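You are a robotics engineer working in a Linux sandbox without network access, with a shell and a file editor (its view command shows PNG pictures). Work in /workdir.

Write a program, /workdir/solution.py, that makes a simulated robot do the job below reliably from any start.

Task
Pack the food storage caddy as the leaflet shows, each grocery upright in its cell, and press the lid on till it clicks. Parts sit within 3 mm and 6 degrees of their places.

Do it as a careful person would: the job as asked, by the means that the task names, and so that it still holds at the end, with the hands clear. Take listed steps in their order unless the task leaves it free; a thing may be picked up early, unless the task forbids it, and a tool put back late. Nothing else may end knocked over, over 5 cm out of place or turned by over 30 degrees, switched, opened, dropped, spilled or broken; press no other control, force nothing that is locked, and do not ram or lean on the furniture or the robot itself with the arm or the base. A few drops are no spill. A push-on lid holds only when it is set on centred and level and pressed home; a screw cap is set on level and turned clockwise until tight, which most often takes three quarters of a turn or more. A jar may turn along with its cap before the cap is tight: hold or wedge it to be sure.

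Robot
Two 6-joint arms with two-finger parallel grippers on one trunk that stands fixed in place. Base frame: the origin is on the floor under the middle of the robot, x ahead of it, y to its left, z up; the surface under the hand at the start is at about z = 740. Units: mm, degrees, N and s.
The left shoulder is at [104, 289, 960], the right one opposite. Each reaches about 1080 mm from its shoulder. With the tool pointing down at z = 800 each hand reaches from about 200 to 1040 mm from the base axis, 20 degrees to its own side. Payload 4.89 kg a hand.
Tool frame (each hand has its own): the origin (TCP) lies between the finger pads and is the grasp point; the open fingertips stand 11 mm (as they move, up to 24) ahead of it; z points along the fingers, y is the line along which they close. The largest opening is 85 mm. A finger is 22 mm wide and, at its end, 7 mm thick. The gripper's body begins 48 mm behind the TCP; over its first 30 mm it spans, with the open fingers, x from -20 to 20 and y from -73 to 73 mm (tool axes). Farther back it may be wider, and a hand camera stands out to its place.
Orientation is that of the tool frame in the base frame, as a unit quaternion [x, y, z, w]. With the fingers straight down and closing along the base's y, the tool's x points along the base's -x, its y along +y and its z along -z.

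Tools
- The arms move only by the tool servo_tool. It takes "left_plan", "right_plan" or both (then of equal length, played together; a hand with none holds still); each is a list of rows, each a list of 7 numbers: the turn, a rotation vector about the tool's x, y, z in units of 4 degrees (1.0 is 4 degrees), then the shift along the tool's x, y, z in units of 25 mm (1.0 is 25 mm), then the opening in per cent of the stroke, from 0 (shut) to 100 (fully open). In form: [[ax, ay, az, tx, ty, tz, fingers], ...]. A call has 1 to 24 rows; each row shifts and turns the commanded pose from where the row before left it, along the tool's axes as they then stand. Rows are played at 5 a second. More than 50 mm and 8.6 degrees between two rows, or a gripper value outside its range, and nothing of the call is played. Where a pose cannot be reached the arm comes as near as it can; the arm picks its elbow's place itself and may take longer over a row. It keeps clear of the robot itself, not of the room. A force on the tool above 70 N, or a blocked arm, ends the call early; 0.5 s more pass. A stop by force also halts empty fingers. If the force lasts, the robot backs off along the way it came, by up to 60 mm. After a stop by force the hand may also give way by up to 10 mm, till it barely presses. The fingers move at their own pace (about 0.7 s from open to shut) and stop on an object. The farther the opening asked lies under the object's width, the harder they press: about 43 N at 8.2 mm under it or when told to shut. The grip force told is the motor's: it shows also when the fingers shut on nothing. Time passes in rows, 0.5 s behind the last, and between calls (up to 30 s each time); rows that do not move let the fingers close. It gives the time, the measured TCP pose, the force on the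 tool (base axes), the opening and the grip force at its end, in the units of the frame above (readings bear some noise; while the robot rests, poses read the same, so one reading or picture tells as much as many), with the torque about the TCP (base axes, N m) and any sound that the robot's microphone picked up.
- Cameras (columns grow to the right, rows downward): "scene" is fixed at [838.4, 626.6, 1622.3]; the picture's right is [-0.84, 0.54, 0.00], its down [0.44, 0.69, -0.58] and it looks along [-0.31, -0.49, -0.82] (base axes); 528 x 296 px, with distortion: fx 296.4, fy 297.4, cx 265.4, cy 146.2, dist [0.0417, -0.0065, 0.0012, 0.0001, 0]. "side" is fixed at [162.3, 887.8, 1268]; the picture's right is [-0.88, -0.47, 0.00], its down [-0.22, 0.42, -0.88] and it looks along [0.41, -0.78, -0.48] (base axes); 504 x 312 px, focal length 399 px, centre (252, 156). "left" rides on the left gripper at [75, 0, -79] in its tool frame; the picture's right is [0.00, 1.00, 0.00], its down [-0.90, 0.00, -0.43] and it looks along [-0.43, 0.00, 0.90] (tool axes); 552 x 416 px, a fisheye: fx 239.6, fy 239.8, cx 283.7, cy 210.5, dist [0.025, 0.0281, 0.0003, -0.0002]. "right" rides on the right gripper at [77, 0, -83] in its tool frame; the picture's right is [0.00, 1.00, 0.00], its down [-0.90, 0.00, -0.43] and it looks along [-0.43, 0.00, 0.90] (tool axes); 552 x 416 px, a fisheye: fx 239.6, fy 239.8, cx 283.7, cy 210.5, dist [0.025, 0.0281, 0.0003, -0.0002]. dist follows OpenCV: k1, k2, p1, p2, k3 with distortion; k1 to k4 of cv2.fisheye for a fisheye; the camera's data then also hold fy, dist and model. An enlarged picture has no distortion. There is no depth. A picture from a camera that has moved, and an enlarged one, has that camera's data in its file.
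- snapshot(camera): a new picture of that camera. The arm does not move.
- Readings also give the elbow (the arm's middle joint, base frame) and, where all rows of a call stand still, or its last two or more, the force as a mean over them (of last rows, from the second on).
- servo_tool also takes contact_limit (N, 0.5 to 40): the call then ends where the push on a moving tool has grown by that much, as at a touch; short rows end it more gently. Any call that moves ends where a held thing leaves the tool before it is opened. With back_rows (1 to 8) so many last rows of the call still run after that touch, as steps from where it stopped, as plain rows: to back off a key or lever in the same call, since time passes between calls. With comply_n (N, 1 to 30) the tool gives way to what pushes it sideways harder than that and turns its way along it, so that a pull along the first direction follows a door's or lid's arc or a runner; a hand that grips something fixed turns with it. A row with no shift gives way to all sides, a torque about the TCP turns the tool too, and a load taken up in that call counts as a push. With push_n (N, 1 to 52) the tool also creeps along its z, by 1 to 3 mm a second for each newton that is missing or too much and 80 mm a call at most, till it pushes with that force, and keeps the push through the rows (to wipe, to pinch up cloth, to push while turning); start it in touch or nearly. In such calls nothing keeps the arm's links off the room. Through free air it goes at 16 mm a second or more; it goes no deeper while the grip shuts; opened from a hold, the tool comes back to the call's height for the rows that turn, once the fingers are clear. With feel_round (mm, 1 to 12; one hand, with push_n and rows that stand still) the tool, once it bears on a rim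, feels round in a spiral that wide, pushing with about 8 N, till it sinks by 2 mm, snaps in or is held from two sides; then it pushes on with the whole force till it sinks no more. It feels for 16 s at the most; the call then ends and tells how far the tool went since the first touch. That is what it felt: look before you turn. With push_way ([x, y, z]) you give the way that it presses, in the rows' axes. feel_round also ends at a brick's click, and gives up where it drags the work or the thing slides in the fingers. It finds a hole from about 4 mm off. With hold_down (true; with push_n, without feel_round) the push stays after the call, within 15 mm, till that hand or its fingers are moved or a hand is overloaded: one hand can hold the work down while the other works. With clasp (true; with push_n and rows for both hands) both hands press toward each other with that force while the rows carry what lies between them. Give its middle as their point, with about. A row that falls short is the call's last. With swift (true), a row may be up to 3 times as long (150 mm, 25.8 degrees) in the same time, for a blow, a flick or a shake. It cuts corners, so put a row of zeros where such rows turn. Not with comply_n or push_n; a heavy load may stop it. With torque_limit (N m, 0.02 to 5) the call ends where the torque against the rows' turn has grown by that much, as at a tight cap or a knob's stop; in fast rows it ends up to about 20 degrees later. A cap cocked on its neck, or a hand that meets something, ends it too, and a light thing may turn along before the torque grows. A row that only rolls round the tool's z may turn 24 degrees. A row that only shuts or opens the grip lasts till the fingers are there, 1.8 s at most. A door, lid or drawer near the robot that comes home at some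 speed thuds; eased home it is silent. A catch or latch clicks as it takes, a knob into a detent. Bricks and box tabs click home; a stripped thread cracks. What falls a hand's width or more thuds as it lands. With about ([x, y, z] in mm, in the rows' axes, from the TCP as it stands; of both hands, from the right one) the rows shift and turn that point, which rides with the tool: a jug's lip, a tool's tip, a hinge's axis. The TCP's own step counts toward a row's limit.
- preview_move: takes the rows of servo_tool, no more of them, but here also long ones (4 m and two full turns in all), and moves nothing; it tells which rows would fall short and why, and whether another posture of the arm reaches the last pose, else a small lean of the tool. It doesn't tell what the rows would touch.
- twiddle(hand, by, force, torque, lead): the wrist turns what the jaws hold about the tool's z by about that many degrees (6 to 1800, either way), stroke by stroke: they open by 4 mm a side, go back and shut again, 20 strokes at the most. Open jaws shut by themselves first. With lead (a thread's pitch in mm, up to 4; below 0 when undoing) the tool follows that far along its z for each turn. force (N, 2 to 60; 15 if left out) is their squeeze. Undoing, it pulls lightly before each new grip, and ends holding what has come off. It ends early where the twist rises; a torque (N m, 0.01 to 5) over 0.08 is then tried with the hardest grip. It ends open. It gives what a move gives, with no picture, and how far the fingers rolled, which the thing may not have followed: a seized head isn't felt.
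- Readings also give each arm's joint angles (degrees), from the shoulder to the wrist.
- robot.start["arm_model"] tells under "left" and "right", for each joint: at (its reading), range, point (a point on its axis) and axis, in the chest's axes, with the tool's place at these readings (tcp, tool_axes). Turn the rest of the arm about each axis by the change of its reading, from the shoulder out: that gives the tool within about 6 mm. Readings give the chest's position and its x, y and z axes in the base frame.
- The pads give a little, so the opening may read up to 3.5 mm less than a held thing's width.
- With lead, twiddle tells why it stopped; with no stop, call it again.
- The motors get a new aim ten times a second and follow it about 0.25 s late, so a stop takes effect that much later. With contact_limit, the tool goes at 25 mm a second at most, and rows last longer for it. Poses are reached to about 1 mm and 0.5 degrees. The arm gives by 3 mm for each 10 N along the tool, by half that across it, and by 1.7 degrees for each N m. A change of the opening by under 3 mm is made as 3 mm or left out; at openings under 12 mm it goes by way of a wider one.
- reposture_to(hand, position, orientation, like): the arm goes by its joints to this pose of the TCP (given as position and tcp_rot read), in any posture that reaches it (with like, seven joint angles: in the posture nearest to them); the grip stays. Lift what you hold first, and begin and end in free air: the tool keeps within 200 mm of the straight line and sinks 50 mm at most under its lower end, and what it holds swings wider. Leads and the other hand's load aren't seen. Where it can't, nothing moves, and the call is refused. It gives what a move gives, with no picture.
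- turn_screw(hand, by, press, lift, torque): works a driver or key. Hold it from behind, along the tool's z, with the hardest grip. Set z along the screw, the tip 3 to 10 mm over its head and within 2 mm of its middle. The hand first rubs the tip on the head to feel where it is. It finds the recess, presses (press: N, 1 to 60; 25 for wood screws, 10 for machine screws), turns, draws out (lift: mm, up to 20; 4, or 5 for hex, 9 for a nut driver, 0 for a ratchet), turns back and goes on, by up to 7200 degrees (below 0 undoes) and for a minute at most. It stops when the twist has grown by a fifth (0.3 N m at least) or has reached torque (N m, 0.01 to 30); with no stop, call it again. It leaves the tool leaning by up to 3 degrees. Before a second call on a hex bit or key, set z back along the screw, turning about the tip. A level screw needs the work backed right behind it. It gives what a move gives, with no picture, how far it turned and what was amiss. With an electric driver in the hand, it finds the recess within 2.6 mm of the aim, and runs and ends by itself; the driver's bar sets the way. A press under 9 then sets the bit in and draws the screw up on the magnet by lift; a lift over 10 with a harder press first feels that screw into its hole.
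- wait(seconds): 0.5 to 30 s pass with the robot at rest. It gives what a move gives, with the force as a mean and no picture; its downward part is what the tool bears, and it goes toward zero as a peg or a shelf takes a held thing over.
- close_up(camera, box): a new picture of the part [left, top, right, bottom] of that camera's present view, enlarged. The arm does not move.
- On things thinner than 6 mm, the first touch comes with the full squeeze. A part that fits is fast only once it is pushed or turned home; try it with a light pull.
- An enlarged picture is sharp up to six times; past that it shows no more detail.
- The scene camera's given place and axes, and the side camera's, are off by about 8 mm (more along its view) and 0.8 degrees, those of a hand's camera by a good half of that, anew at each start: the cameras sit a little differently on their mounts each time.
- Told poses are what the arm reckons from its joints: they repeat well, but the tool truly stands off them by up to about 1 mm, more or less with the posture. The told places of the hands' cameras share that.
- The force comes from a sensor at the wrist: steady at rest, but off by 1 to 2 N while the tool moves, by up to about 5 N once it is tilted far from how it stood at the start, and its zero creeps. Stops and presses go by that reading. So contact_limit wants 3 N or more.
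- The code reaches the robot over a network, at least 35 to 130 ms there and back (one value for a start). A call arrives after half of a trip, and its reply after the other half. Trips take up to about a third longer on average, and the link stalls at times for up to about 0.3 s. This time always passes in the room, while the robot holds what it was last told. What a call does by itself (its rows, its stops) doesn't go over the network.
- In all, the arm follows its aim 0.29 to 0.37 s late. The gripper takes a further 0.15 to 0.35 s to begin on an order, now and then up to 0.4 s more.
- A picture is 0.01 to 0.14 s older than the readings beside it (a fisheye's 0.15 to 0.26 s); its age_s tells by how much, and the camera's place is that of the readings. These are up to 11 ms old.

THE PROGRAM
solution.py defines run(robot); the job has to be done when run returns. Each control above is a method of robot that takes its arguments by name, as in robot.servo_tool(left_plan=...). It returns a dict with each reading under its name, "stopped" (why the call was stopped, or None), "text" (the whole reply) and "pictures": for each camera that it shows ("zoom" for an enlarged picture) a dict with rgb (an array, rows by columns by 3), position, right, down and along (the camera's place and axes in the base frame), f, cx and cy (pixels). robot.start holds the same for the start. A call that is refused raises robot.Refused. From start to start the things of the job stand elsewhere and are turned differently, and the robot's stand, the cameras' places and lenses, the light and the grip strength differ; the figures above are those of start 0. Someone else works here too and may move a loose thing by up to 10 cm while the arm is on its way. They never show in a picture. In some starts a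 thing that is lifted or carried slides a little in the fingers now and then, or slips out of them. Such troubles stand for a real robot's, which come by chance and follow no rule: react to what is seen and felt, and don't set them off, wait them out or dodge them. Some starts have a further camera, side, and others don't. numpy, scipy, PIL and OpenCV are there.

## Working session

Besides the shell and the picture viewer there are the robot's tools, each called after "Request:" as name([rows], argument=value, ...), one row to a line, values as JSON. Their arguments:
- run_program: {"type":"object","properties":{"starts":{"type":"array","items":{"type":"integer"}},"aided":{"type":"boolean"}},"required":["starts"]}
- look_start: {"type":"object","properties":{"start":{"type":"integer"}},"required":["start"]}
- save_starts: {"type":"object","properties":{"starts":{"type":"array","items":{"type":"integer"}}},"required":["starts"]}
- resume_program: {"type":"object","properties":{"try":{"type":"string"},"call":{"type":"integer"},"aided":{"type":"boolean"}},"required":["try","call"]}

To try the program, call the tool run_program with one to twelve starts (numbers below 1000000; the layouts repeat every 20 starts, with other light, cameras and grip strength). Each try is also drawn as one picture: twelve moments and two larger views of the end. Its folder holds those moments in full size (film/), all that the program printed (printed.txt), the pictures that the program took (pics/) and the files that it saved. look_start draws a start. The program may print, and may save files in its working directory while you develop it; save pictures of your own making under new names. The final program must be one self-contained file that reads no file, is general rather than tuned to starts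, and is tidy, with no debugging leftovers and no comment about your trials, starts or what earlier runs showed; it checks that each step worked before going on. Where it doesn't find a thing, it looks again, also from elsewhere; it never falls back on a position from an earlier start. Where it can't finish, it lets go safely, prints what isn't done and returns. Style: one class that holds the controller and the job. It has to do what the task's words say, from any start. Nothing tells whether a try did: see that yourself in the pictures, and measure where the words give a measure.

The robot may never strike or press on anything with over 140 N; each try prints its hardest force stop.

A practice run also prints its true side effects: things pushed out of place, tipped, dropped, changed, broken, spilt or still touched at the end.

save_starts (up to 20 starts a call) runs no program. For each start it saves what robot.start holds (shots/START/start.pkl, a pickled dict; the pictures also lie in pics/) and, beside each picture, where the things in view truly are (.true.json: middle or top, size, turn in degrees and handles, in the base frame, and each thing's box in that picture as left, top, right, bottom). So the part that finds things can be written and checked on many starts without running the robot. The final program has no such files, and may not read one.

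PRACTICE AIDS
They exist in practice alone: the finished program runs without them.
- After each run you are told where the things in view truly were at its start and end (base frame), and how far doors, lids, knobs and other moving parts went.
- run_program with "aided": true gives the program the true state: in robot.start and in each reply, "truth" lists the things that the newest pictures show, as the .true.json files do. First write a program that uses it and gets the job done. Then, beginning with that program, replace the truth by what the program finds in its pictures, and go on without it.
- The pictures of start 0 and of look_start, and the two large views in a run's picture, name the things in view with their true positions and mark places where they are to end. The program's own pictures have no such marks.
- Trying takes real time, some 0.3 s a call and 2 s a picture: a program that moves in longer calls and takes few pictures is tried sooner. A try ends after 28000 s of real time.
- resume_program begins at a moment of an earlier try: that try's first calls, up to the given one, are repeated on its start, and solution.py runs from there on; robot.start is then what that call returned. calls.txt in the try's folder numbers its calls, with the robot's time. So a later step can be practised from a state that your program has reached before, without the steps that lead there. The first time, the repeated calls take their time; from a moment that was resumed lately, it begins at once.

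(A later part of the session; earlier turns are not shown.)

```bash
cd /workdir && sed -n 330,760p dev/main.py
```

```text
        over = raised(goal, max(0, self.level() - goal[2, 3]))
        for _ in range(2):
            start = self.aim[self.hand]
            roll = self.wrist(self.hand, goal).roll - self.wrist(self.hand, start).roll
            if abs(roll) > 120:
                self.go(pose((over[:3, 3] - start[:3, 3]) / 2) @ start @ pose(turn=(0, 0, -roll / 2)), roughly=True)
        if far and goal[2, 3] < self.level() - 5:
            self.go(over, roughly=True)
        self.go(goal, **options)

    def park(self):
        self.travel(downward((450, 560 * SIDE[self.hand], 1100)), opening=STROKE)

    def use(self, hand):
        """Makes this the working hand; the other one waits at its own side."""
        if hand != self.hand:
            if self.hand:
                self.park()
            self.hand = hand

    def use_for(self, spot):
        """Changes to the hand on a spot's side, if this one is empty and would be awkward over it."""
        if not self.held and self.effort(self.hand, downward((*spot, self.level() + 100))) > 0:
            self.use("left" if spot[1] > 0 else "right")

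    # ---------------------------------------------------------------- cameras

    def view_of(self, picture, hand):
        told = np.eye(4)
        axes = np.transpose([picture["right"], picture["down"], picture["along"]])
        told[:3, :3] = Rotation.from_matrix(axes).as_matrix()
        told[:3, 3] = self.reading[hand + "_position"]
        return SimpleNamespace(
            hand=hand, told=told, rgb=picture["rgb"], gap=self.reading[hand + "_gripper_width"],
            held=self.held, focal=np.array([picture["f"], picture.get("fy", picture["f"])]),
            centre=np.array([picture["cx"], picture["cy"]]) - 0.5,
            bend=picture["dist"][:4] if picture.get("model") == "fisheye" else None)

    def eye(self, view):
        return view.told @ self.mount[view.hand]

    @staticmethod
    def bent(lens, angle):
        return angle * np.polyval([*lens.bend[::-1], 1], angle ** 2)

    def pixels(self, lens, points):
        """Where points, given in a camera's own frame, lie in its picture."""
        if lens.bend is None:
            scale = 1 / np.maximum(points[..., 2], 1e-3)
        else:
            aside = np.hypot(points[..., 0], points[..., 1]) + 1e-9
            scale = self.bent(lens, np.arctan2(aside, points[..., 2])) / aside
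        return points[..., :2] * scale[..., None] * lens.focal + lens.centre

    def rays(self, lens, pixels):
        """The directions, in a fisheye camera's own frame, that its pixels look along."""
        flat = (np.asarray(pixels, float) - lens.centre) / lens.focal
        aside = norm(flat, axis=-1, keepdims=True) + 1e-9
        angles = np.linspace(0, 1.6, 2000)
        angle = np.interp(aside, self.bent(lens, angles), angles)
        return np.concatenate([flat / aside * np.sin(angle), np.cos(angle)], -1)

    def project(self, view, points):
        return self.pixels(view, placed(inv(self.eye(view)), points))

    @staticmethod
    def sample(image, pixels):
        return cv2.remap(image, np.array(pixels, np.float32, ndmin=3), None, cv2.INTER_LINEAR)

    def snapshot(self):
        return self.view_of(self.robot.snapshot(camera=self.hand)["pictures"][self.hand], self.hand)

    def close_up(self, points):
        """An enlarged picture that takes in these points."""
        hand, lens = self.hand, self.lens[self.hand]
        seen = placed(inv(self.tool(hand) @ self.bracket[hand] @ self.mount[hand]), points)
        flat = np.clip(seen[:, :2] / np.maximum(seen[:, 2:], 1), (-1.3, -0.9), (1.3, 0.75))
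        middle, half = (flat.max(0) + flat.min(0)) / 2, np.ptp(flat, axis=0).max() / 2 + 0.08
        wanted = np.r_[middle - half, middle + half]

        def miss(edges):
            corners = self.rays(lens, list(product(edges[::2], edges[1::2])))
            corners = corners[:, :2] / corners[:, 2:]
            return np.r_[corners.min(0), corners.max(0)] - wanted

        edges = least_squares(miss, self.pixels(lens, np.c_[wanted.reshape(2, 2), (1, 1)]).ravel()).x
        edges = np.clip(np.round(edges), 0, lens.rgb.shape[1::-1] * 2).astype(int).tolist()
        return self.view_of(self.robot.close_up(camera=hand, box=edges)["pictures"]["zoom"], hand)

    def unhidden(self, view, blocks=()):
        """The pixels that are not covered by the gripper or by these convex point sets."""
        mask = np.ones(view.rgb.shape[:2], np.uint8)
        if view.bend is not None:
            mask = cv2.circle(mask * 0, view.centre.astype(int).tolist(), 275, 1, -1)
        half = view.gap / 2
        finger = box((-12.5, 12.5), (half - 1, half + 13), (-22, fingertip(view.gap) + 1.5))
        links = np.r_[box((-18, 18), (half + 1, half + 22), [-15]), box((-20, 20), (12, half + 32), [-42])]
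        parts = [finger, links, finger * (1, -1, 1), links * (1, -1, 1), box((-300, 20), (-150, 150), [-42])]
        tool = view.told @ inv(self.bracket[view.hand])
        for points in [placed(tool, part) for part in parts] + list(blocks):
            hull = cv2.convexHull(np.clip(self.project(view, points), -2e4, 2e4).astype(np.int32))
            cv2.fillConvexPoly(mask, hull, 0)
        if view.bend is not None:
            mask[int(self.project(view, placed(tool, (20, 0, -42)))[1]):] = 0
        return mask.astype(np.float32)

    def aim_camera(self, target, distance, yaw, lean):
        """The tool pose at which the camera has a point in the clear part of its picture."""
        eye = downward((0, 0, 0), yaw, lean) @ self.bracket[self.hand] @ self.mount[self.hand]
        return downward(target - placed(eye, np.multiply((0, -0.17, 0.98), distance)), yaw, lean)

    def stand_at(self, tool):
        """Rests at this pose or the nearest one that the arm reaches, clear of the leaflet's stand."""
        if tool[0, 3] > 740:
            tool = raised(tool, max(0, self.level() + 110 - tool[2, 3]))
        inward = np.array([60, 420 * SIDE[self.hand], 0]) - tool[:3, 3] * (1, 1, 0)
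        while self.wrist(self.hand, tool).spare < 15:
            tool = pose(10 * inward / norm(inward)) @ tool
        self.rise()
        self.travel(tool, roughly=True, opening=None if self.held else STROKE, rest=2)

    def pictures_from(self, tools):
        views = []
        for tool in tools:
            self.stand_at(tool)
            views.append(self.snapshot())
        return views

    def look_round(self, spot, views):
        """Pictures of a spot on the table from many sides."""
        return self.pictures_from([self.aim_camera((*spot, TABLE), distance + 70 * bool(self.held), yaw, lean)
                                   for distance, yaw, lean in views])

    def survey(self, hand):
        """Pictures of this hand's half of the table."""
        self.use(hand)
        side = SIDE[hand]
        corners = [(470, 0, 0), (760, 40, 60), (810, 200, 0), (790, 340, -70), (480, 350, -30)]
        return (self.look_round((645, 190 * side), STEEP)
                + self.pictures_from([downward((x, y * side, 1060), yaw * side, -5) for x, y, yaw in corners]))

    def calibrate(self, views):
        """Finds how a hand's camera truly sits: rays to the same speck have to meet."""
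        hand = views[0].hand
        sift = cv2.SIFT_create(2000, contrastThreshold=0.015, enable_precise_upscale=True)
        specks = []
        for view in views:
            points, codes = sift.detectAndCompute(cv2.cvtColor(view.rgb, cv2.COLOR_RGB2GRAY), None)
            small = np.array([point.size < 12 for point in points])
            specks.append((self.rays(view, [point.pt for point in points])[small],
                           np.sqrt(codes / codes.sum(1, keepdims=True))[small]))
        pairs = [((specks[i][0][best.queryIdx], specks[j][0][best.trainIdx]), (i, j))
                 for i, j in combinations(range(len(views)), 2)
                 for best, second in cv2.BFMatcher().knnMatch(specks[i][1], specks[j][1], k=2)
                 if best.distance < 0.75 * second.distance]
        rays, which = map(np.array, zip(*pairs))
        told = np.array([view.told for view in views])

        def meeting(change):
            eyes = (told @ self.mount[hand] @ pose(change[:3], change[3:]))[which]
            first, second = np.einsum("nkij,nkj->kni", eyes[..., :3, :3], rays)
            base = eyes[:, 1, :3, 3] - eyes[:, 0, :3, 3]
            normal, across = np.cross(first, second), np.cross(base, second)
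            miss = 400 * (base * normal).sum(1) / np.hypot(norm(np.cross(base, first), axis=1), norm(across, axis=1))
            distance = (across * normal).sum(1) / ((normal ** 2).sum(1) + 1e-12)
            return miss, distance, eyes[:, 0, 2, 3] + first[:, 2] * distance

        change = np.zeros(6)
        miss, distance, height = meeting(change)
        sound = (abs(miss) < 20) & (abs(distance - 425) < 275) & (abs(height - TABLE - 110) < 150)
        rays, which = rays[sound], which[sound]
        for scale in (4, 1, 0.4):
            change = least_squares(lambda trial: meeting(trial)[0], change, loss="cauchy", f_scale=scale).x
        if (abs(meeting(change)[0]) < 1.5).sum() < 100:
            raise RuntimeError(f"the {hand} camera could not be calibrated")
        self.mount[hand] = self.mount[hand] @ pose(change[:3], change[3:])

    # ---------------------------------------------------------------- finding things from afar

    def colours(self, view):
        """Sorts the pixels of a whole picture by their colour against the table's."""
        if not hasattr(view, "colours"):
            tool = view.told @ inv(self.bracket[view.hand])
            load = [placed(tool @ inv(view.held.grip), view.held.kind.body)] if view.held else []
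            view.clear = self.unhidden(view, load)
            logs = np.log(cv2.GaussianBlur(view.rgb.astype(np.float32), (0, 0), 0.6) + 6)
            spots = self.project(view, box(range(300, 900, 10), range(-450, 400, 10), [TABLE]))
            table = self.sample(logs, spots)[0][self.sample(view.clear, spots)[0] > 0.99]
            split = np.array([[1, 0, 0], [-1, -1, 1], [0, 1, 0]])
            usual = np.median(table, 0)
            for _ in range(4):
                off = norm((table - usual) @ split * (1, 1, 0.3), axis=1)
                usual = np.median(table[off <= np.percentile(off, 45)], 0)
            view.table = np.exp(usual) - 6
            red, blue, light = np.moveaxis((logs - usual) @ split, -1, 0)
            view.colours = {
                "green": (red < -0.27) & (blue < -0.15),
                "blue": (blue > 0.35) & (red < 0.3),
                "red": (red > 0.75) & (blue > -0.6),
                "red or green": (red > 0.45) | (red < -0.27) & (blue < -0.15),
                "yellow": (red > 0.15) & (red < 0.7) & (blue < 0),
                "wood": (red > 0.22) & (red < 0.7) & (blue < -0.03) & (blue > -0.5),
                "grey": (red > 0.05) & (red < 0.3) & (blue > 0.06) & (blue < 0.3) & (light > -0.6),
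                "cream": ((red > 0.11) & (red < 0.32) & (blue > -0.14) & (blue < 0.2) & (light > -0.4)
                          & ((red - blue > 0.09) | (light > 0.2))),
                "other": np.hypot(red, blue) > 0.085}
        return view.colours

    def share(self, views, colour, points):
        """For each point, the share of the pictures in which it has this colour."""
        found = seen = 0
        for view in views:
            mask = self.colours(view)[colour].astype(np.float32)
            pixels = self.project(view, points)
            weight = self.sample(view.clear, pixels) * 400 ** 2 / ((points - self.eye(view)[:3, 3]) ** 2).sum(-1)
            found, seen = found + weight * self.sample(mask, pixels), seen + weight
        return (found / np.maximum(seen, 0.5)).astype(np.float32)

    def candidates(self, name, views, middle=(630, -20), half=(370, 520)):
        """Poses in an area at which the pictures seem to show such a thing, best first."""
        kind, cell = KINDS[name], 3.0
        xs, ys = np.meshgrid(*[np.arange(m - h, m + h, cell) for m, h in zip(middle, half)], indexing="ij")
        layers = [self.share(views, colour, np.dstack([xs, ys, np.full(xs.shape, TABLE + height)])) ** 2
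                  for colour, height, *_ in kind.marks]

        best, best_yaw = np.full(xs.shape, -1.0), np.zeros(xs.shape)
        for yaw in range(0, max(kind.period, 1), 3):
            score = 0
            for layer, (_, _, half_x, half_y, weight, against) in zip(layers, kind.marks):
                size = int((np.hypot(half_x, half_y or 0) + 24) / cell)
                gap = outside(*np.mgrid[-size:size + 1, -size:size + 1] * cell, yaw, half_x, half_y)
                patch, border = np.clip(0.5 - gap / cell, 0, 1), (gap > 6) & (gap < 16)
                score = score + cv2.filter2D(layer, -1, weight * patch / patch.sum() - against * border / border.sum())
            best_yaw[score > best] = yaw
            best = np.maximum(best, score)
        found = []
        while best.max() > 0.2 and len(found) < 6:
            at = np.unravel_index(best.argmax(), best.shape)
            found.append(pose((xs[at], ys[at], TABLE + kind.base), (0, 0, best_yaw[at])))
            best[outside(xs - xs[at], ys - ys[at], best_yaw[at], *kind.footprint) < 22] = -1
        return found

    def contrast(self, view, mask, corners, reach):
        """For convex point sets: how much a mask falls across their outlines, and how long these are."""
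        flat = np.clip(self.project(view, corners), -20, np.add(mask.shape[::-1], 20)).astype(np.float32)
        angles = np.radians(np.arange(0, 360, 18))
        rim = np.take_along_axis(flat, (flat @ np.array([np.cos(angles), np.sin(angles)])).argmax(1)[..., None], 1)
        sides = np.roll(rim, -1, 1) - rim
        lengths = norm(sides, axis=-1)
        spots = rim[:, :, None] + sides[:, :, None] * np.linspace(0.08, 0.92, 6)[:, None]
        outward = (sides[..., ::-1] * (reach, -reach) / (lengths[..., None] + 1e-6))[:, :, None]
        mask = cv2.GaussianBlur(mask, (0, 0), 0.6 * reach)
        inner, outer = [self.sample(mask, (spots + way * outward).reshape(len(rim), -1, 2)) for way in (-1, 1)]
        return np.array([((inner - outer).reshape(spots.shape[:3]).mean(-1) * lengths).sum(1), lengths.sum(1)])

    def locate(self, thing, views, middle, half):
        """The pose in an area, upright or not, at which the pictures best show a thing, and its score."""
        kind, chance, count = thing.kind, np.random.default_rng(0), 8000
        pivot, layers = kind.parts[0][1].mean(0), []
        for view, (colour, corners) in product(views, kind.parts):
            alike = [placed(other.pose, points) for other in self.others(thing)
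                     for tone, points in other.kind.parts if tone == colour]
            mask = self.colours(view)[colour] * view.clear * (0.3 + 0.7 * self.unhidden(view, alike))
            layers.append((view, mask, corners - pivot))

        def rated(turns, centres, reach):
            axes = turns.inv().as_matrix()
            foot = centres[:, 2] + ((kind.body - pivot) @ axes)[..., 2].min(1) - TABLE
            centres = centres + np.outer(np.maximum(0, -foot), (0, 0, 1))
            fall, length = sum(self.contrast(view, mask, corners @ axes + centres[:, None], reach)
                               for view, mask, corners in layers)
            return centres, fall / (length + 50) - np.maximum(0, foot) / 1000

        grid = box(*[np.linspace(m - h, m + h, 70) for m, h in zip(middle, half)], TABLE + np.arange(2, 130, 9))
        odds = self.share(views, kind.parts[0][0], grid.reshape(-1, 70, 3)).ravel().astype(float) ** 6 + 1e-9
        tilts = chance.choice((0, 90, 90, 180), count) + chance.normal(size=count) * chance.choice((0, 30), count)
        rolls = chance.choice([0] if thing.thin else [0, 90, 180, 270], count)
        turns = Rotation.from_euler("ZXZ", np.c_[chance.uniform(0, 360, count), tilts, rolls], degrees=True)
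        centres, scores = rated(turns, chance.choice(grid, count, p=odds / odds.sum()), 7)
        for keep, size, reach in np.geomspace((200, 12, 7), (4, 0.7, 1.5), 30):
            keep, tries = int(keep), int(max(8, 200 / keep))
            parents = np.repeat(np.argsort(-scores)[:keep], tries)
            nudges = chance.normal(0, size, (len(parents), 2, 3)) * chance.integers(2, size=(len(parents), 2, 3))
            nudges[::tries] = nudges[1::tries] = 0
            nudges[1::tries, 1] = 120 * np.eye(3)[chance.integers(3, size=keep)]
            turns = turns[parents] * Rotation.from_rotvec(1.5 * nudges[:, 1], degrees=True)
            centres, scores = rated(turns, centres[parents] + 0.6 * nudges[:, 0], reach)
            best = scores.reshape(keep, tries).argmax(1) + np.arange(keep) * tries
            turns, centres, scores = turns[best], centres[best], scores[best]
        best = scores.argmax()
        return pose(centres[best], turns[best].as_rotvec(degrees=True)) @ pose(-pivot), scores[best]

    def right_way_up(self, thing):
        """The pose of a saltine stack, turned on its head if the name on its faces reads that way."""
        word = lettering("SALTINE", 37, 6)
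        ways = sorted((thing.pose, thing.pose @ pose((0, 0, thing.kind.height), (180, 0, 0))), key=lambda at: -at[2, 2])
        middle = ways[0] @ pose((0, 0, thing.kind.height / 2))
        across, up = np.meshgrid(np.arange(-26, 26, 0.25), np.arange(18, -18, -0.25))
        votes = np.array([0.02, 0])
        for yaw, lean in ((70, 20), (0, 20), (0, -25), (-70, 20)):
            self.stand_at(self.aim_camera(middle[:3, 3], 280, yaw, lean))
            view = self.close_up(placed(thing.pose, thing.kind.body))
            for turn in range(0, 360, 90):
                face = middle @ pose(turn=(0, 0, turn)) @ pose((thing.kind.width / 2, 0, 0))
                sight = placed(inv(face), self.eye(view)[:3, 3])
                if sight[0] > 0.3 * norm(sight):
                    matches = []
                    for slant in np.linspace(-0.2, 0.2, 5):
                        pixels = self.project(view, placed(face, np.dstack([0 * up, across, up + slant * across])))
                        seen = self.sample(view.rgb[..., 1].astype(np.float32), pixels)
                        ink = cv2.GaussianBlur(seen, (0, 0), 10) - seen
                        matches.append([cv2.matchTemplate(ink, way, cv2.TM_CCOEFF_NORMED).max()
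                                        for way in (word, cv2.flip(word, -1))])
                    votes += np.max(matches, 0) ** 3
        self.note("votes", votes)
        return ways[votes.argmax()]

    # ---------------------------------------------------------------- measuring things from near

    def edge_points(self, view, outlines, at, solids):
        """Visible points along outlines: pixel, outward normal, and how each moves with the pose."""
        nudges = [at @ pose(*np.split(nudge, 2)) for nudge in np.eye(6) * 0.1]
        for corners, tint in outlines:
            flat = self.project(view, placed(at, corners))
            order = cv2.convexHull(flat.astype(np.float32), returnPoints=False)[:, 0]
            ring = np.r_[order, order[0]]
            along = np.r_[0, np.cumsum(norm(np.diff(corners[ring], axis=0), axis=1))]
            marks = np.arange(0.5, along[-1], 1.0)
            points = np.transpose([np.interp(marks, along, axis) for axis in corners[ring].T])
            normals = np.diff(flat[ring], axis=0)[np.searchsorted(along, marks) - 1, ::-1] * (1, -1)
            normals /= norm(normals, axis=1, keepdims=True) + 1e-9
            spots = placed(at, points)
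            pixels = self.project(view, spots)
            slopes = np.stack([self.project(view, placed(nudged, points)) - pixels for nudged in nudges], -1) * 10
            keep = self.sample(view.clear, pixels)[0] > 0.99
            sight = spots[:, None] + (self.eye(view)[:3, 3] - spots[:, None]) * np.arange(0.02, 0.7, 0.02)[:, None]
            for where, kind, margin in solids:
                x, y, z = np.moveaxis(placed(inv(where), sight), -1, 0)
                depth = np.maximum(outside(x, y, 0, *kind.footprint), np.maximum(-z, z - kind.body[:, 2].max()))
                keep &= depth.min(1) > margin
            if keep.any():
                yield tint, pixels[keep], normals[keep], slopes[keep]

    def fit(self, view, kind, guess, spread, outlines, solids=()):
        """Lays a thing's outlines on the edges in a picture: its pose, and how much of them is there."""
        view.clear = self.unhidden(view)
        scale = view.focal[0] / placed(inv(self.eye(view)) @ guess, (0, 0, kind.height))[2]
        relative = (view.rgb / self.table_colour[view.hand]).astype(np.float32)

        def edge_strength(blur):
            down, right = np.gradient(cv2.GaussianBlur(relative, (0, 0), blur) * (-2.5 * blur), axis=(0, 1))

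            def strength(tint, pixels, normals):
                fall = self.sample(right, pixels) * normals[..., :1] + self.sample(down, pixels) * normals[..., 1:]
                return (fall @ tint[0] if tint[0] else norm(fall, axis=-1)) / tint[1]
            return strength

        def edges(at):
            return self.edge_points(view, outlines, at, [(at, kind, -1.2), *solids])

        trials = np.random.default_rng(0).uniform(-1, 1, (5000, 6)) * spread
        trials[:2000] *= np.linspace(0, 1, 2000)[:, None]
        scores, strength = np.zeros(len(trials)), edge_strength(0.9 * scale)
        for tint, pixels, normals, slopes in edges(guess):
            moved = pixels[::2] + np.einsum("nij,tj->tni", slopes[::2], trials, optimize=True)
            scores += np.clip(strength(tint, moved, normals[::2]), 0, 1).sum(1)
        change = trials[scores.argmax()]

        support, strength = 0.0, edge_strength(max(1.2, 0.25 * scale))
        for window in (2.0, 1.4, 1.0, 0.7, 0.5, 0.5):
            offsets = np.linspace(-2.5, 2.5, 51) * window
            rows, misses, strengths = [], [], []
            for tint, pixels, normals, slopes in edges(guess @ pose(change[:3], change[3:])):
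                fall = strength(tint, pixels[:, None] + normals[:, None] * offsets[:, None] * scale, normals[:, None])
                peaks = np.zeros_like(fall)
                peaks[:, 1:-1] = fall[:, 1:-1] * (fall[:, 1:-1] >= np.maximum(fall[:, :-2], fall[:, 2:]))
                best = (np.clip(peaks, 0, 1.5) * np.exp(-0.5 * (offsets / window) ** 2)).argmax(1)
                rows.append(np.einsum("ni,nij->nj", normals, slopes) / scale)
                misses.append(offsets[best])
                strengths.append(np.clip(peaks[np.arange(len(best)), best], 0, 1))
            if sum(map(len, rows)) < 30:
                return guess, 0.0
            rows, misses, strengths = map(np.concatenate, (rows, misses, strengths))
            weights = strengths ** 2 / (1 + (misses / window) ** 2) ** 2
            prior = (1.5 / spread) ** 2
            change = change + np.linalg.solve(rows.T * weights @ rows + np.diag(prior),
                                              rows.T @ (weights * misses) - prior * change)
            support = np.mean((strengths > 0.4) & (abs(misses) < 0.7))
        return guess @ pose(change[:3], change[3:]), support

    def measure(self, thing, *spreads):
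        """Takes a thing's pose from a close picture; tells whether it is there.

        A later, wider spread is believed only if it fits better than the one before.
        """
        view = self.close_up(placed(thing.pose, self.surroundings(thing.kind)))
        solids = [(self.pose_in_hand(view) if other is self.held else other.pose, other.kind, -1.2 if other.packed else 2)
                  for other in self.others(thing) if other.name not in ("caddy", "lid")
                  and not (thing is self.caddy and other.thin and other is not self.held)]
        outlines = thing.kind.outlines
        if thing is self.caddy and self.held and self.held.name == "lid":
            outlines = outlines + [(placed(inv(thing.pose) @ other.pose, corners), tint) for other in self.things
                                   if other.name in ("jar", "saltine stack") for corners, tint in other.kind.outlines]
        best, needed = None, 0.55
        for spread in spreads:
            guess = thing.pose if spread is OFFERED else levelled(thing.pose)
            found, support = self.fit(view, thing.kind, guess, spread, outlines, solids)
            if support > needed:
                best, needed = found, support + 0.04
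            if needed > 1:
                break
        if best is not None:
            self.update(thing, best)
        return best is not None

    def update(self, thing, at):
        if thing is self.caddy:
            for other in self.things[1:]:
                if other is not self.held and self.in_caddy(other):
                    other.pose = at @ inv(thing.pose) @ other.pose
        thing.pose = at

    def in_caddy(self, thing):
        x, y, _ = placed(inv(self.caddy.pose), thing.pose[:3, 3])
        return outside(x, y, 0, *self.caddy.kind.footprint) < 0

    @staticmethod
    def surroundings(kind):
        points = np.vstack([corners for corners, _ in kind.outlines + (kind.carried or [])])
        return points + np.sign(points) * (6, 6, 0)
```

```bash
cd /workdir && sed -n 760,1260p dev/main.py
```

```text
    def pose_in_hand(self, view):
        return view.told @ inv(self.bracket[view.hand]) @ inv(self.held.grip)

    def measure_held(self):
        """Sees how the carried thing now sits in the fingers; tells whether it could."""
        thing = self.held
        view = self.close_up(placed(self.tool(self.hand) @ inv(thing.grip), self.surroundings(thing.kind)))
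        guess = self.pose_in_hand(view)
        for spread in {"short partition": [EDGE_ON], "long partition": [HELD]}.get(thing.name, [HELD, ASKEW]):
            found, support = self.fit(view, thing.kind, guess, spread, thing.kind.carried or thing.kind.outlines)
            if support > 0.65:
                thing.grip = inv(found) @ guess @ thing.grip
                return True
        return False

    def show_held(self):
        """Has the other hand see how a partition sits in the fingers: its own hand sees only its edge."""
        holder, thing = self.hand, self.held
        self.travel(self.handier(holder, pose(MEETING), thing.grip) @ thing.grip, rest=2)
        found = guess = self.tool(holder) @ inv(thing.grip)
        self.hand, self.held = OTHER[holder], None
        try:
            self.stand_at(self.aim_camera(placed(guess, (0, 0, 25)), 300, 90 * SIDE[holder], 45))
            view = self.close_up(placed(guess, thing.kind.body * (1.2, 1, 1.4)))
        finally:
            self.use(holder)
            self.held = thing
        faces = [(corners, thing.kind.outlines[0][1]) for _, corners in thing.kind.parts]
        for _ in range(3):
            found, support = self.fit(view, thing.kind, found, FACE_ON, faces)
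        if support < 0.55:
            self.set_down()
            raise self.mislaid(thing, "did not sit well in the fingers")
        thing.grip = inv(found) @ guess @ thing.grip

    # ---------------------------------------------------------------- keeping track

    def others(self, thing):
        return [other for other in self.things if other is not thing and other.state != "lost"]

    @staticmethod
    def mislaid(thing, why):
        """Marks a thing as one to be looked for, and gives the setback to raise."""
        thing.state = "lost"
        return RuntimeError(f"the {thing.name} {why}")

    def with_label_in_front(self, at, views):
        """The caddy's pose, turned about if its label is on the other wall."""
        label = box(range(-30, 31, 5), [-68], (26, 30, 34))
        return max((at, at @ pose(turn=(0, 0, 180))),
                   key=lambda way: self.share(views, "yellow", placed(way, label)).mean())

    def take_stock(self):
        """Calibrates both cameras and finds the caddy and all that goes into it."""
        self.use("right")
        self.views = []
        for hand in SIDE:
            views = self.survey(hand)
            self.calibrate(views)
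            for view in views:
                self.colours(view)
            self.table_colour[hand] = np.median([view.table for view in views], 0)
            self.views += views
        names = ["caddy"] + [name for name, _, _ in LEAFLET]
        for name in dict.fromkeys(names):
            found = self.candidates(name, self.views)[:names.count(name)]
            found += [pose((630, 0, TABLE))] * (names.count(name) - len(found))
            self.things += [SimpleNamespace(name=name, kind=KINDS[name], pose=at, thin="partition" in name,
                                            state="standing", packed=False, origin=None, tried=[]) for at in found]
        self.caddy, partitions = self.things[0], [thing.pose for thing in self.things if thing.thin]
        middle = np.mean(partitions, 0)[:2, 3]
        self.rack = SimpleNamespace(kind=RACK, pose=pose((*middle, TABLE), (0, 0, yaw_of(partitions[0]))))
        if not self.recognise_caddy(self.views):
            self.search_caddy()

    def recognise_caddy(self, views, *area):
        """Takes a close look at each place where the pictures seem to show the caddy."""
        last = self.caddy.pose
        for guess in self.candidates("caddy", views, *area)[:3]:
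            self.update(self.caddy, self.with_label_in_front(guess, views))
            self.use_for(guess[:2, 3])
            self.stand_at(downward((*guess[:2, 3], self.level() + 20)))
            if self.measure(self.caddy, STANDING):
                return True
        self.update(self.caddy, last)
        return False

    def search_caddy(self):
        """Looks for the caddy round the place where it was, and then from farther off."""
        print("Looking for the caddy.")
        spot = self.caddy.pose[:2, 3]
        for shift in ((0, 0), (0, 200), (0, -200)):
            if self.recognise_caddy(self.look_round(spot + shift, STEEP), spot + shift, (260, 260)):
                return
        raise RuntimeError("the caddy cannot be found")

    def search(self, thing):
        """Looks for a thing round its last place and, failing that, all over the table, till two looks agree."""
        print(f"Looking for the {thing.name}.")
        origin, thing.origin, middle = thing.origin, None, (0, 0, thing.kind.height / 2)
        if thing.thin and origin is not None and tilt_of(origin) < 1 and apart(thing.pose, origin) < 20:
            thing.pose, thing.state = origin, "standing"
            return
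        spot = placed(thing.pose, middle) + (0, 0, 1000)
        for _ in range(5):
            self.use_for(spot[:2])
            at, score = self.locate(thing, self.look_round(spot[:2], ASLANT), spot[:2], (220, 220))
            if score < 0.2:
                at, _ = self.locate(thing, self.survey("left") + self.survey("right"), (600, 0), (400, 560))
            elif norm(placed(at, middle) - spot) < 10:
                break
            spot = placed(at, middle)
        else:
            raise RuntimeError(f"the {thing.name} cannot be found")
        thing.pose = at
        if thing.name == "saltine stack":
            thing.pose = self.right_way_up(thing)
        stands = thing.pose[2, 2] > 0.995 and thing.pose[2, 3] < TABLE + 5
        thing.state = "standing" if stands and not thing.thin and not self.in_caddy(thing) else "fallen"

    # ---------------------------------------------------------------- planning

    @staticmethod
    def grip_of(kind, lean):
        """The tool's pose in the frame of a thing that it holds."""
        return downward((0, 0, kind.height - kind.depth), 0, lean) @ pose((0, 0, -fingertip(kind.width)))

    def effort(self, hand, tool):
        """How near a tool pose is to the arm's limits."""
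        wrist = self.wrist(hand, tool)
        if wrist.spare < 8 or abs(wrist.roll) > 163:
            return np.inf
        from_other_arm = norm(placed(tool, (0, 0, -242))[:2] - (100, -350 * SIDE[hand]))
        return max(0, 40 - wrist.spare) / 16 + max(0, abs(wrist.roll) - 130) / 30 + max(0, 350 - from_other_arm) / 25

    def strain(self, hand, at, grip):
        """How awkward it is for a hand to hold a thing upright at this pose and to lift it there."""
        tool = raised(at, TABLE + CARRY - at[2, 3]) @ grip
        return self.effort(hand, tool) + (yaw_of(tool) / 100) ** 2 if abs(yaw_of(tool)) <= 110 else np.inf

    def crowding(self, thing, at):
        """How near the open fingers would come to the things round this one."""
        reach = thing.kind.gape / 2 + 12
        x, y, _ = placed(at, box((-11, 0, 11), (-reach, reach), [0])).T
        room = min(outside(x - other.pose[0, 3], y - other.pose[1, 3], yaw_of(other.pose), *other.kind.footprint).min()
                   for other in self.others(thing))
        return max(0, 20 - room) / 5

    def room(self, thing, points):
        """How far points stay clear of the table and of all things but this one."""
        gaps = [points[:, 2] - TABLE]
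        for other in self.others(thing) + [self.rack]:
            x, y, z = placed(inv(other.pose), points).T
            gap = np.max([outside(x, y, 0, *other.kind.footprint), z - other.kind.body[:, 2].max(), -z], 0)
            if other is self.caddy:
                gap = np.maximum(gap, np.minimum(-3 - outside(x, y, 0, *other.kind.footprint), z - FLOOR))
            gaps.append(gap)
            if other.kind.crest:
                gaps.append(np.max([outside(x, y, 0, *other.kind.crest), z - other.kind.height, -z], 0))
        return np.min(gaps)

    def plan(self, thing, target):
        """The easiest way for one hand to take a thing to a pose, or to that pose turned about."""
        inside = self.in_caddy(thing)
        takes = [upright(thing.pose, yaw_of(thing.pose) + turn) for turn in range(0, 360, thing.kind.period or 15)]
        if inside:
            room = [abs(wrapped(yaw_of(at) - yaw_of(target), 180)) / 5 for at in takes]
        else:
            room = [self.crowding(thing, at) for at in takes]
        best = SimpleNamespace(cost=np.inf)
        for hand, lean in product(SIDE, (0, 8, 15, -8, -15)):
            grip = self.grip_of(thing.kind, lean)
            costs = np.add([self.strain(hand, at, grip) for at in takes], room)
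            cost = costs.min() + self.strain(hand, self.handier(hand, target, grip), grip)
            cost += abs(lean) / 5 + 0.3 * (hand != self.hand)
            if cost < best.cost:
                best = SimpleNamespace(cost=cost, hand=hand, grip=grip, take=takes[costs.argmin()], inside=inside)
        return best

    def handier(self, hand, at, grip):
        """This pose or the same turned about, whichever is easier on the arm."""
        return min((at, at @ pose(turn=(0, 0, 180))), key=lambda way: self.strain(hand, way, grip))

    def holds(self, thing):
        """All ways to close the fingers on a thing as it lies: its pose, the tool's, and the width between them."""
        kind = thing.kind
        for turn in range(0, 360, kind.period or 15):
            at = thing.pose @ pose(turn=(0, 0, turn))
            for lean in (0, 15, -15):
                yield at, at @ self.grip_of(kind, lean), kind.width
            for roll in (0, 180):
                if thing.thin:
                    for lean in (60, 75, 90, 105):
                        tips = at @ pose((0, 0, 54), (lean, 0, 0)) @ downward((0, 11, 0), 90 + roll)
                        tips = downward(tips[:3, 3], yaw_of(tips)) if tips[2, 2] < -0.985 else tips
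                        yield at, tips @ pose((0, 0, -fingertip(TAB))), TAB
                elif thing.name != "lid":
                    for lean in (75, 90, 105, 135):
                        tips = at @ downward((0, 0, 20), 0, -lean) @ pose((0, 0, 12), (0, 0, roll))
                        yield at, tips @ pose((0, 0, -fingertip(kind.width))), kind.width

    def plan_retrieval(self, thing, target):
        """The safest way to take a thing that does not stand as it should."""
        best = SimpleNamespace(cost=np.inf)
        for (at, tool, width), hand, margin in product(self.holds(thing), SIDE, (20, 10)):
            if tool[2, 2] > -0.68 or (width != thing.kind.width and margin > 10):
                continue
            grip, bearer = inv(at) @ tool, hand
            cost = self.effort(hand, tool) + self.effort(hand, raised(tool, CARRY)) + tilt_of(tool) / 12 - margin / 20
            cost += max(0, placed(tool, (0, 0, -242))[0] - max(740, tool[0, 3])) / 20
            cost += 4 * sum(norm(earlier[:3, 3] - tool[:3, 3]) < 12 and abs(earlier[:3, 1] @ tool[:3, 1]) > 0.97
                            for earlier in thing.tried)
            if not self.from_above(grip):
                meeting = self.plan_meeting(hand, thing, grip)
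                cost, bearer = cost + 2 + meeting.cost, OTHER[hand]
            top_grip = self.grip_of(thing.kind, 0)
            cost += min(4, self.strain(bearer, self.handier(bearer, target, top_grip), top_grip))
            if cost < best.cost:
                points = np.vstack([placed(tool @ pose((0, 0, -back)), gripper(width + margin)) for back in (0, 30)])
                cost += 1.5 * max(0, 4 - self.room(thing, points))
                if cost < best.cost:
                    best = SimpleNamespace(cost=cost, hand=hand, at=at, tool=tool, width=width, gape=width + margin)
        return best

    @staticmethod
    def from_above(grip):
        return grip[2, 2] < -0.8

    def plan_meeting(self, giver, thing, grip):
        """How to hold a thing out so that the other hand can take it by its top; both hands slant inward."""
        sum_way, cross_way = grip[:3, 2] + (0, 0, -1), grip[:3, 2] - (0, 0, -1)
        axes, _ = Rotation.align_vectors([(0, 0, -1), (0, -SIDE[giver], 0)], [sum_way, cross_way])
        offered = pose(turn=axes.as_rotvec(degrees=True)) @ pose((0, 0, -thing.kind.height / 2))
        best = SimpleNamespace(cost=np.inf)
        for turn in (0, 180):
            taking = pose(turn=(0, 0, turn)) @ self.receiving_grip(thing)
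            gap = cdist(placed(grip, gripper(50)), placed(taking, gripper(thing.kind.gape))).min()
            for yaw in (0, 25, -25):
                at = pose(MEETING, (0, 0, yaw)) @ offered
                cost = (self.effort(giver, at @ grip) + self.effort(OTHER[giver], at @ taking)
                        + abs(yaw) / 50 + turn / 360 + max(0, 30 - gap) / 4)
                if cost < best.cost:
                    best = SimpleNamespace(cost=cost, giving=at @ grip, turn=turn)
        return best

    def receiving_grip(self, thing):
        """The grip with which a hand takes a thing from the other one: a partition is taken beside its tab."""
        return pose(np.multiply((48, 0, -22), thing.thin)) @ self.grip_of(thing.kind, 0)

    def halfway_place(self, thing):
        """A free spot on the table where one hand can leave a thing for the other."""
        spots = box(range(380, 760, 20), range(-200, 201, 20), [TABLE])
        around = circles(thing.kind.footprint[0] + 35, 20)[::4]
        clutter = self.share(self.views, "other", spots[:, None] + np.r_[around, around * (0.4, 0.4, 1)]).max(1)

        def cost(spot, mess):
            at = pose(spot)
            return (20 * mess + 10 * max(self.crowding(thing, upright(at, yaw)) for yaw in (0, 45, 90, 135))
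                    + sum(self.strain(hand, at, self.grip_of(thing.kind, 0)) for hand in SIDE)
                    + apart(at, self.caddy.pose) / 200)

        return pose(spots[np.argmin(list(map(cost, spots, clutter)))])

    # ---------------------------------------------------------------- handling

    def pick(self, thing, plan):
        kind = thing.kind
        self.use(plan.hand)
        floor = TABLE + (FLOOR if plan.inside else kind.base)
        gape = kind.free if plan.inside else kind.gape
        thing.pose = raised(plan.take, floor - plan.take[2, 3])

        def grasp(height=0):
            yaw = yaw_of(thing.pose if kind.period else plan.take)
            return pose((*thing.pose[:2, 3], floor + height), (0, 0, yaw)) @ plan.grip

        for height in (CARRY - 30, kind.depth + 12):
            self.travel(grasp(height) @ pose((-40 * thing.thin, 0, 0)), opening=STROKE, rest=2)
            if not self.measure(thing, LEANING if thing.thin else STANDING):
                raise self.mislaid(thing, "is not where it was")
        self.go(grasp(kind.depth + 12), opening=gape, rest=4)
        if self.move(grasp(), step=5, contact_limit=6, rest=1):
            raise self.mislaid(thing, "was in the fingers' way")
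        self.clasp(thing, kind.width, gape)
        thing.grip, thing.origin, self.held = plan.grip, grasp() @ inv(plan.grip), thing
        self.go(grasp(20), step=10)
        self.go(grasp(CARRY), step=30)

    def clasp(self, thing, width, gape):
        """Shuts the fingers on a thing where the hand stands."""
        self.move(self.aim[self.hand], opening=max(0, width - 9), rest=3)
        span = self.reading[self.hand + "_gripper_width"]
        if not -min(4, width / 2) < span - width < 4:
            self.move(self.aim[self.hand], opening=gape, rest=3)
            self.move(self.aim[self.hand] @ pose((0, 0, -40)), step=15)
            raise self.mislaid(thing, "was not caught by the fingers")
        thing.span, thing.free, self.heard = span, max(width + 10, thing.kind.free), ""

    def retrieve(self, thing, target):
        """Picks up a thing that has fallen, leans or lies on something."""
        plan = self.plan_retrieval(thing, target)
        if plan.cost == np.inf:
            raise self.mislaid(thing, "lies out of reach")
        self.use(plan.hand)
        thing.tried.append(plan.tool)
        self.travel(plan.tool @ pose((0, 0, -70)), opening=plan.gape, rest=3)
        beyond = 5 * (plan.width != thing.kind.width)
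        if not self.move(plan.tool @ pose((0, 0, -6)), step=4, contact_limit=5):
            self.move(plan.tool @ pose((0, 0, beyond)), step=1.2, contact_limit=4)
        if (inv(self.tool(self.hand)) @ plan.tool)[2, 3] > 7:
            self.move(plan.tool @ pose((0, 0, -60)), step=15)
            raise self.mislaid(thing, "could not be got at")
        tool = self.aim[self.hand]
        self.clasp(thing, plan.width, plan.gape)
        thing.grip, thing.state, self.held = inv(plan.at) @ tool, "standing", thing
        thing.origin = None if self.from_above(thing.grip) else plan.at
        self.go(tool @ pose((0, 0, -18)), step=6)
        self.go(raised(self.aim[self.hand], CARRY), step=20)

    def hand_over(self, thing):
        """Passes a thing that is held by its side to the other hand, which takes it by its top."""
        giver, kind = self.hand, thing.kind
        plan, top_grip = self.plan_meeting(giver, thing, thing.grip), self.receiving_grip(thing)
        self.travel(plan.giving, rest=2)
        thing.pose = self.let_go().pose @ pose(turn=(0, 0, plan.turn))
        self.hand = OTHER[giver]
        try:
            for back in (100, 45):
                self.travel(thing.pose @ top_grip @ pose((0, 0, -back)), opening=70, rest=2)
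            self.measure(thing, OFFERED)
            tool = thing.pose @ top_grip
            self.go(tool @ pose((0, 0, -35)), opening=kind.gape + 4, rest=3)
            self.go(tool, step=5, contact_limit=6, rest=1)
            self.clasp(thing, kind.width, kind.gape)
        except RuntimeError:
            self.move(self.aim[self.hand] @ pose((0, 0, -60)))
            self.use(giver)
            self.held = thing
            self.set_down()
            raise self.mislaid(thing, "could not be passed to the other hand")
        self.hand = giver
        self.go(self.aim[giver], opening=self.reading[giver + "_gripper_width"] + 14, rest=3)
        self.go(self.aim[giver] @ pose((0, 0, -70)), step=15)
        self.use(OTHER[giver])
        thing.grip, thing.origin, self.held = top_grip, None, thing

    def fetch(self, name, target):
        """Picks up the handiest thing of this name that is not yet packed; one that went astray comes first."""
        loose = [thing for thing in self.things if thing.name == name and not thing.packed]
        loose = [thing for thing in loose if thing.state != "standing" or self.in_caddy(thing)][:1] or loose
        if loose[0].state == "lost":
            self.search(loose[0])
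        if loose[0].state == "fallen":
            return self.retrieve(loose[0], target)
        plan, thing = min(((self.plan(thing, target), thing) for thing in loose), key=lambda pair: pair[0].cost)
        if plan.cost == np.inf:
            plan = self.plan(thing, self.halfway_place(thing))
        if plan.cost == np.inf:
            raise self.mislaid(thing, "stands out of reach")
        return self.pick(thing, plan)

    def lower(self, at):
        """Lets the held thing down till it touches; tells how far above this pose that is."""
        tool = at @ self.held.grip
        if not self.move(raised(tool, 3), step=4, contact_limit=5):
            self.move(raised(tool, -6), step=1.2, contact_limit=4)
        return self.tool(self.hand)[2, 3] - tool[2, 3]

    def let_go(self):
        thing, self.held = self.held, None
        thing.pose = self.tool(self.hand) @ inv(thing.grip)
        return thing

    def release(self):
        thing = self.let_go()
        self.go(self.aim[self.hand], opening=thing.free, rest=3)
        self.go(raised(self.aim[self.hand], thing.kind.depth + 25), step=15)

    def set_down(self):
        """Puts the held thing back where it came from or, if it has no such place, on a free spot."""
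        thing, at = self.held, self.held.origin
        if at is None:
            at = self.handier(self.hand, self.halfway_place(thing), thing.grip)
        self.travel(raised(at, 35) @ thing.grip)
        self.lower(at)
        self.release()
        if thing.thin:
            thing.state = "lost"

    def put(self, seat):
        """Brings the held thing down on a pose given in the caddy's frame."""
        thing = self.held
        target = self.handier(self.hand, self.caddy.pose @ seat, thing.grip)
        if self.strain(self.hand, target, thing.grip) > 100:
            thing.origin = None
            self.set_down()
            raise RuntimeError(f"the {thing.name} is left for the other hand")
        seat = inv(self.caddy.pose) @ target

        def place(height):
            at = levelled(self.caddy.pose) @ seat
            return raised(at, TABLE + height - at[2, 3])

        for height in (CARRY, 82 if thing.thin else 100):
            self.travel(place(height) @ thing.grip, rest=2)
            if not self.measure_held():
                if not thing.thin:
                    self.set_down()
                    thing.state = "lost"
                raise RuntimeError(f"the {thing.name} does not sit well in the fingers")
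            if not self.measure(self.caddy, STEADY, STANDING):
                self.search_caddy()
                raise RuntimeError("the caddy was not where it had been")
        self.go(place(height) @ thing.grip)
        near = 66 if thing.thin or thing.name == "lid" else 24
        self.go(place(near) @ thing.grip, step=4.5, contact_limit=5)
        self.settle(place(near) @ thing.grip)
        short = self.lower(place(seat[2, 3]))
        self.note("short", short)
        if short > 18:
            raise RuntimeError(f"the {thing.name} does not go down")

    def press_lid(self):
        """Presses the lid straight down till it clicks."""
        for force in (40, 52):
            way = (-self.tool(self.hand)[2, :3]).tolist()
            self.move(self.aim[self.hand], rest=20, push_n=force, push_way=way)
            self.aim[self.hand] = self.tool(self.hand)
            self.note("pressed", self.reading.get("heard"), self.tool(self.hand)[2, 3])
            if "snap" in self.heard or "click" in self.heard:
                return
        raise RuntimeError("the lid did not click")

    def inspect(self, thing, seat, tolerance):
        """Looks whether a thing that was just let go sits in its place."""
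        for step in ((-30, 0, -45) if thing.thin else (0, 0, 0), (-20, 0, -50)):
            self.go(self.aim[self.hand] @ pose(step), roughly=True, opening=STROKE, rest=4)
            self.measure(self.caddy, STEADY, STANDING)
            thing.pose = self.handier(self.hand, self.caddy.pose @ seat, thing.grip)
            if self.measure(thing, SEATED):
                break
        else:
            raise self.mislaid(thing, "is not seen in its place")
        error = inv(self.caddy.pose @ seat) @ thing.pose
        self.note("RESULT", thing.name, error[:3, 3], turn_of(error))
        askew = abs(wrapped(yaw_of(error), thing.kind.period)) if thing.kind.period else 0
        if norm(error[:2, 3]) > tolerance or abs(error[2, 3]) > 4 or askew > 4:
            raise RuntimeError(f"the {thing.name} does not sit in its place")

    def pack(self, name, seat):
        for attempt in range(ATTEMPTS):
            try:
                self.rise()
                if not self.held:
                    self.fetch(name, self.caddy.pose @ seat)
                thing = self.held
                if not self.from_above(thing.grip):
                    self.hand_over(thing)
                elif thing.thin and attempt:
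                    self.show_held()
                self.put(seat)
                if name == "lid":
                    self.press_lid()
                self.release()
                if name != "lid":
                    self.inspect(thing, seat, 2.2 + 0.3 * attempt)
                thing.packed = True
                return
            except self.setbacks as setback:
                print(f"Setback: {setback}.")
                self.note("SETBACK", setback)
        raise RuntimeError(f"the {name} could not be put in its place")

    def withdraw(self):
        """Sets down what is still held and takes the hand clear."""
        for _ in range(3):
            with suppress(*self.setbacks):
                if self.held:
                    self.set_down()
                return self.park()
        print(f"The {self.hand} hand could not be taken clear.")

    def do_job(self):
        steps = list(LEAFLET)
        try:
            self.take_stock()
            while steps:
                name, foot, yaw = steps[0]
                self.pack(name, pose(foot, (0, 0, yaw)))
                steps.pop(0)
            print("The caddy is packed and its lid has clicked.")
        except self.setbacks as trouble:
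            print(f"Stopped: {trouble}. Not done: {', '.join(name for name, _, _ in steps)}.")
        self.withdraw()


def run(robot):
    CaddyPacker(robot).do_job()
```

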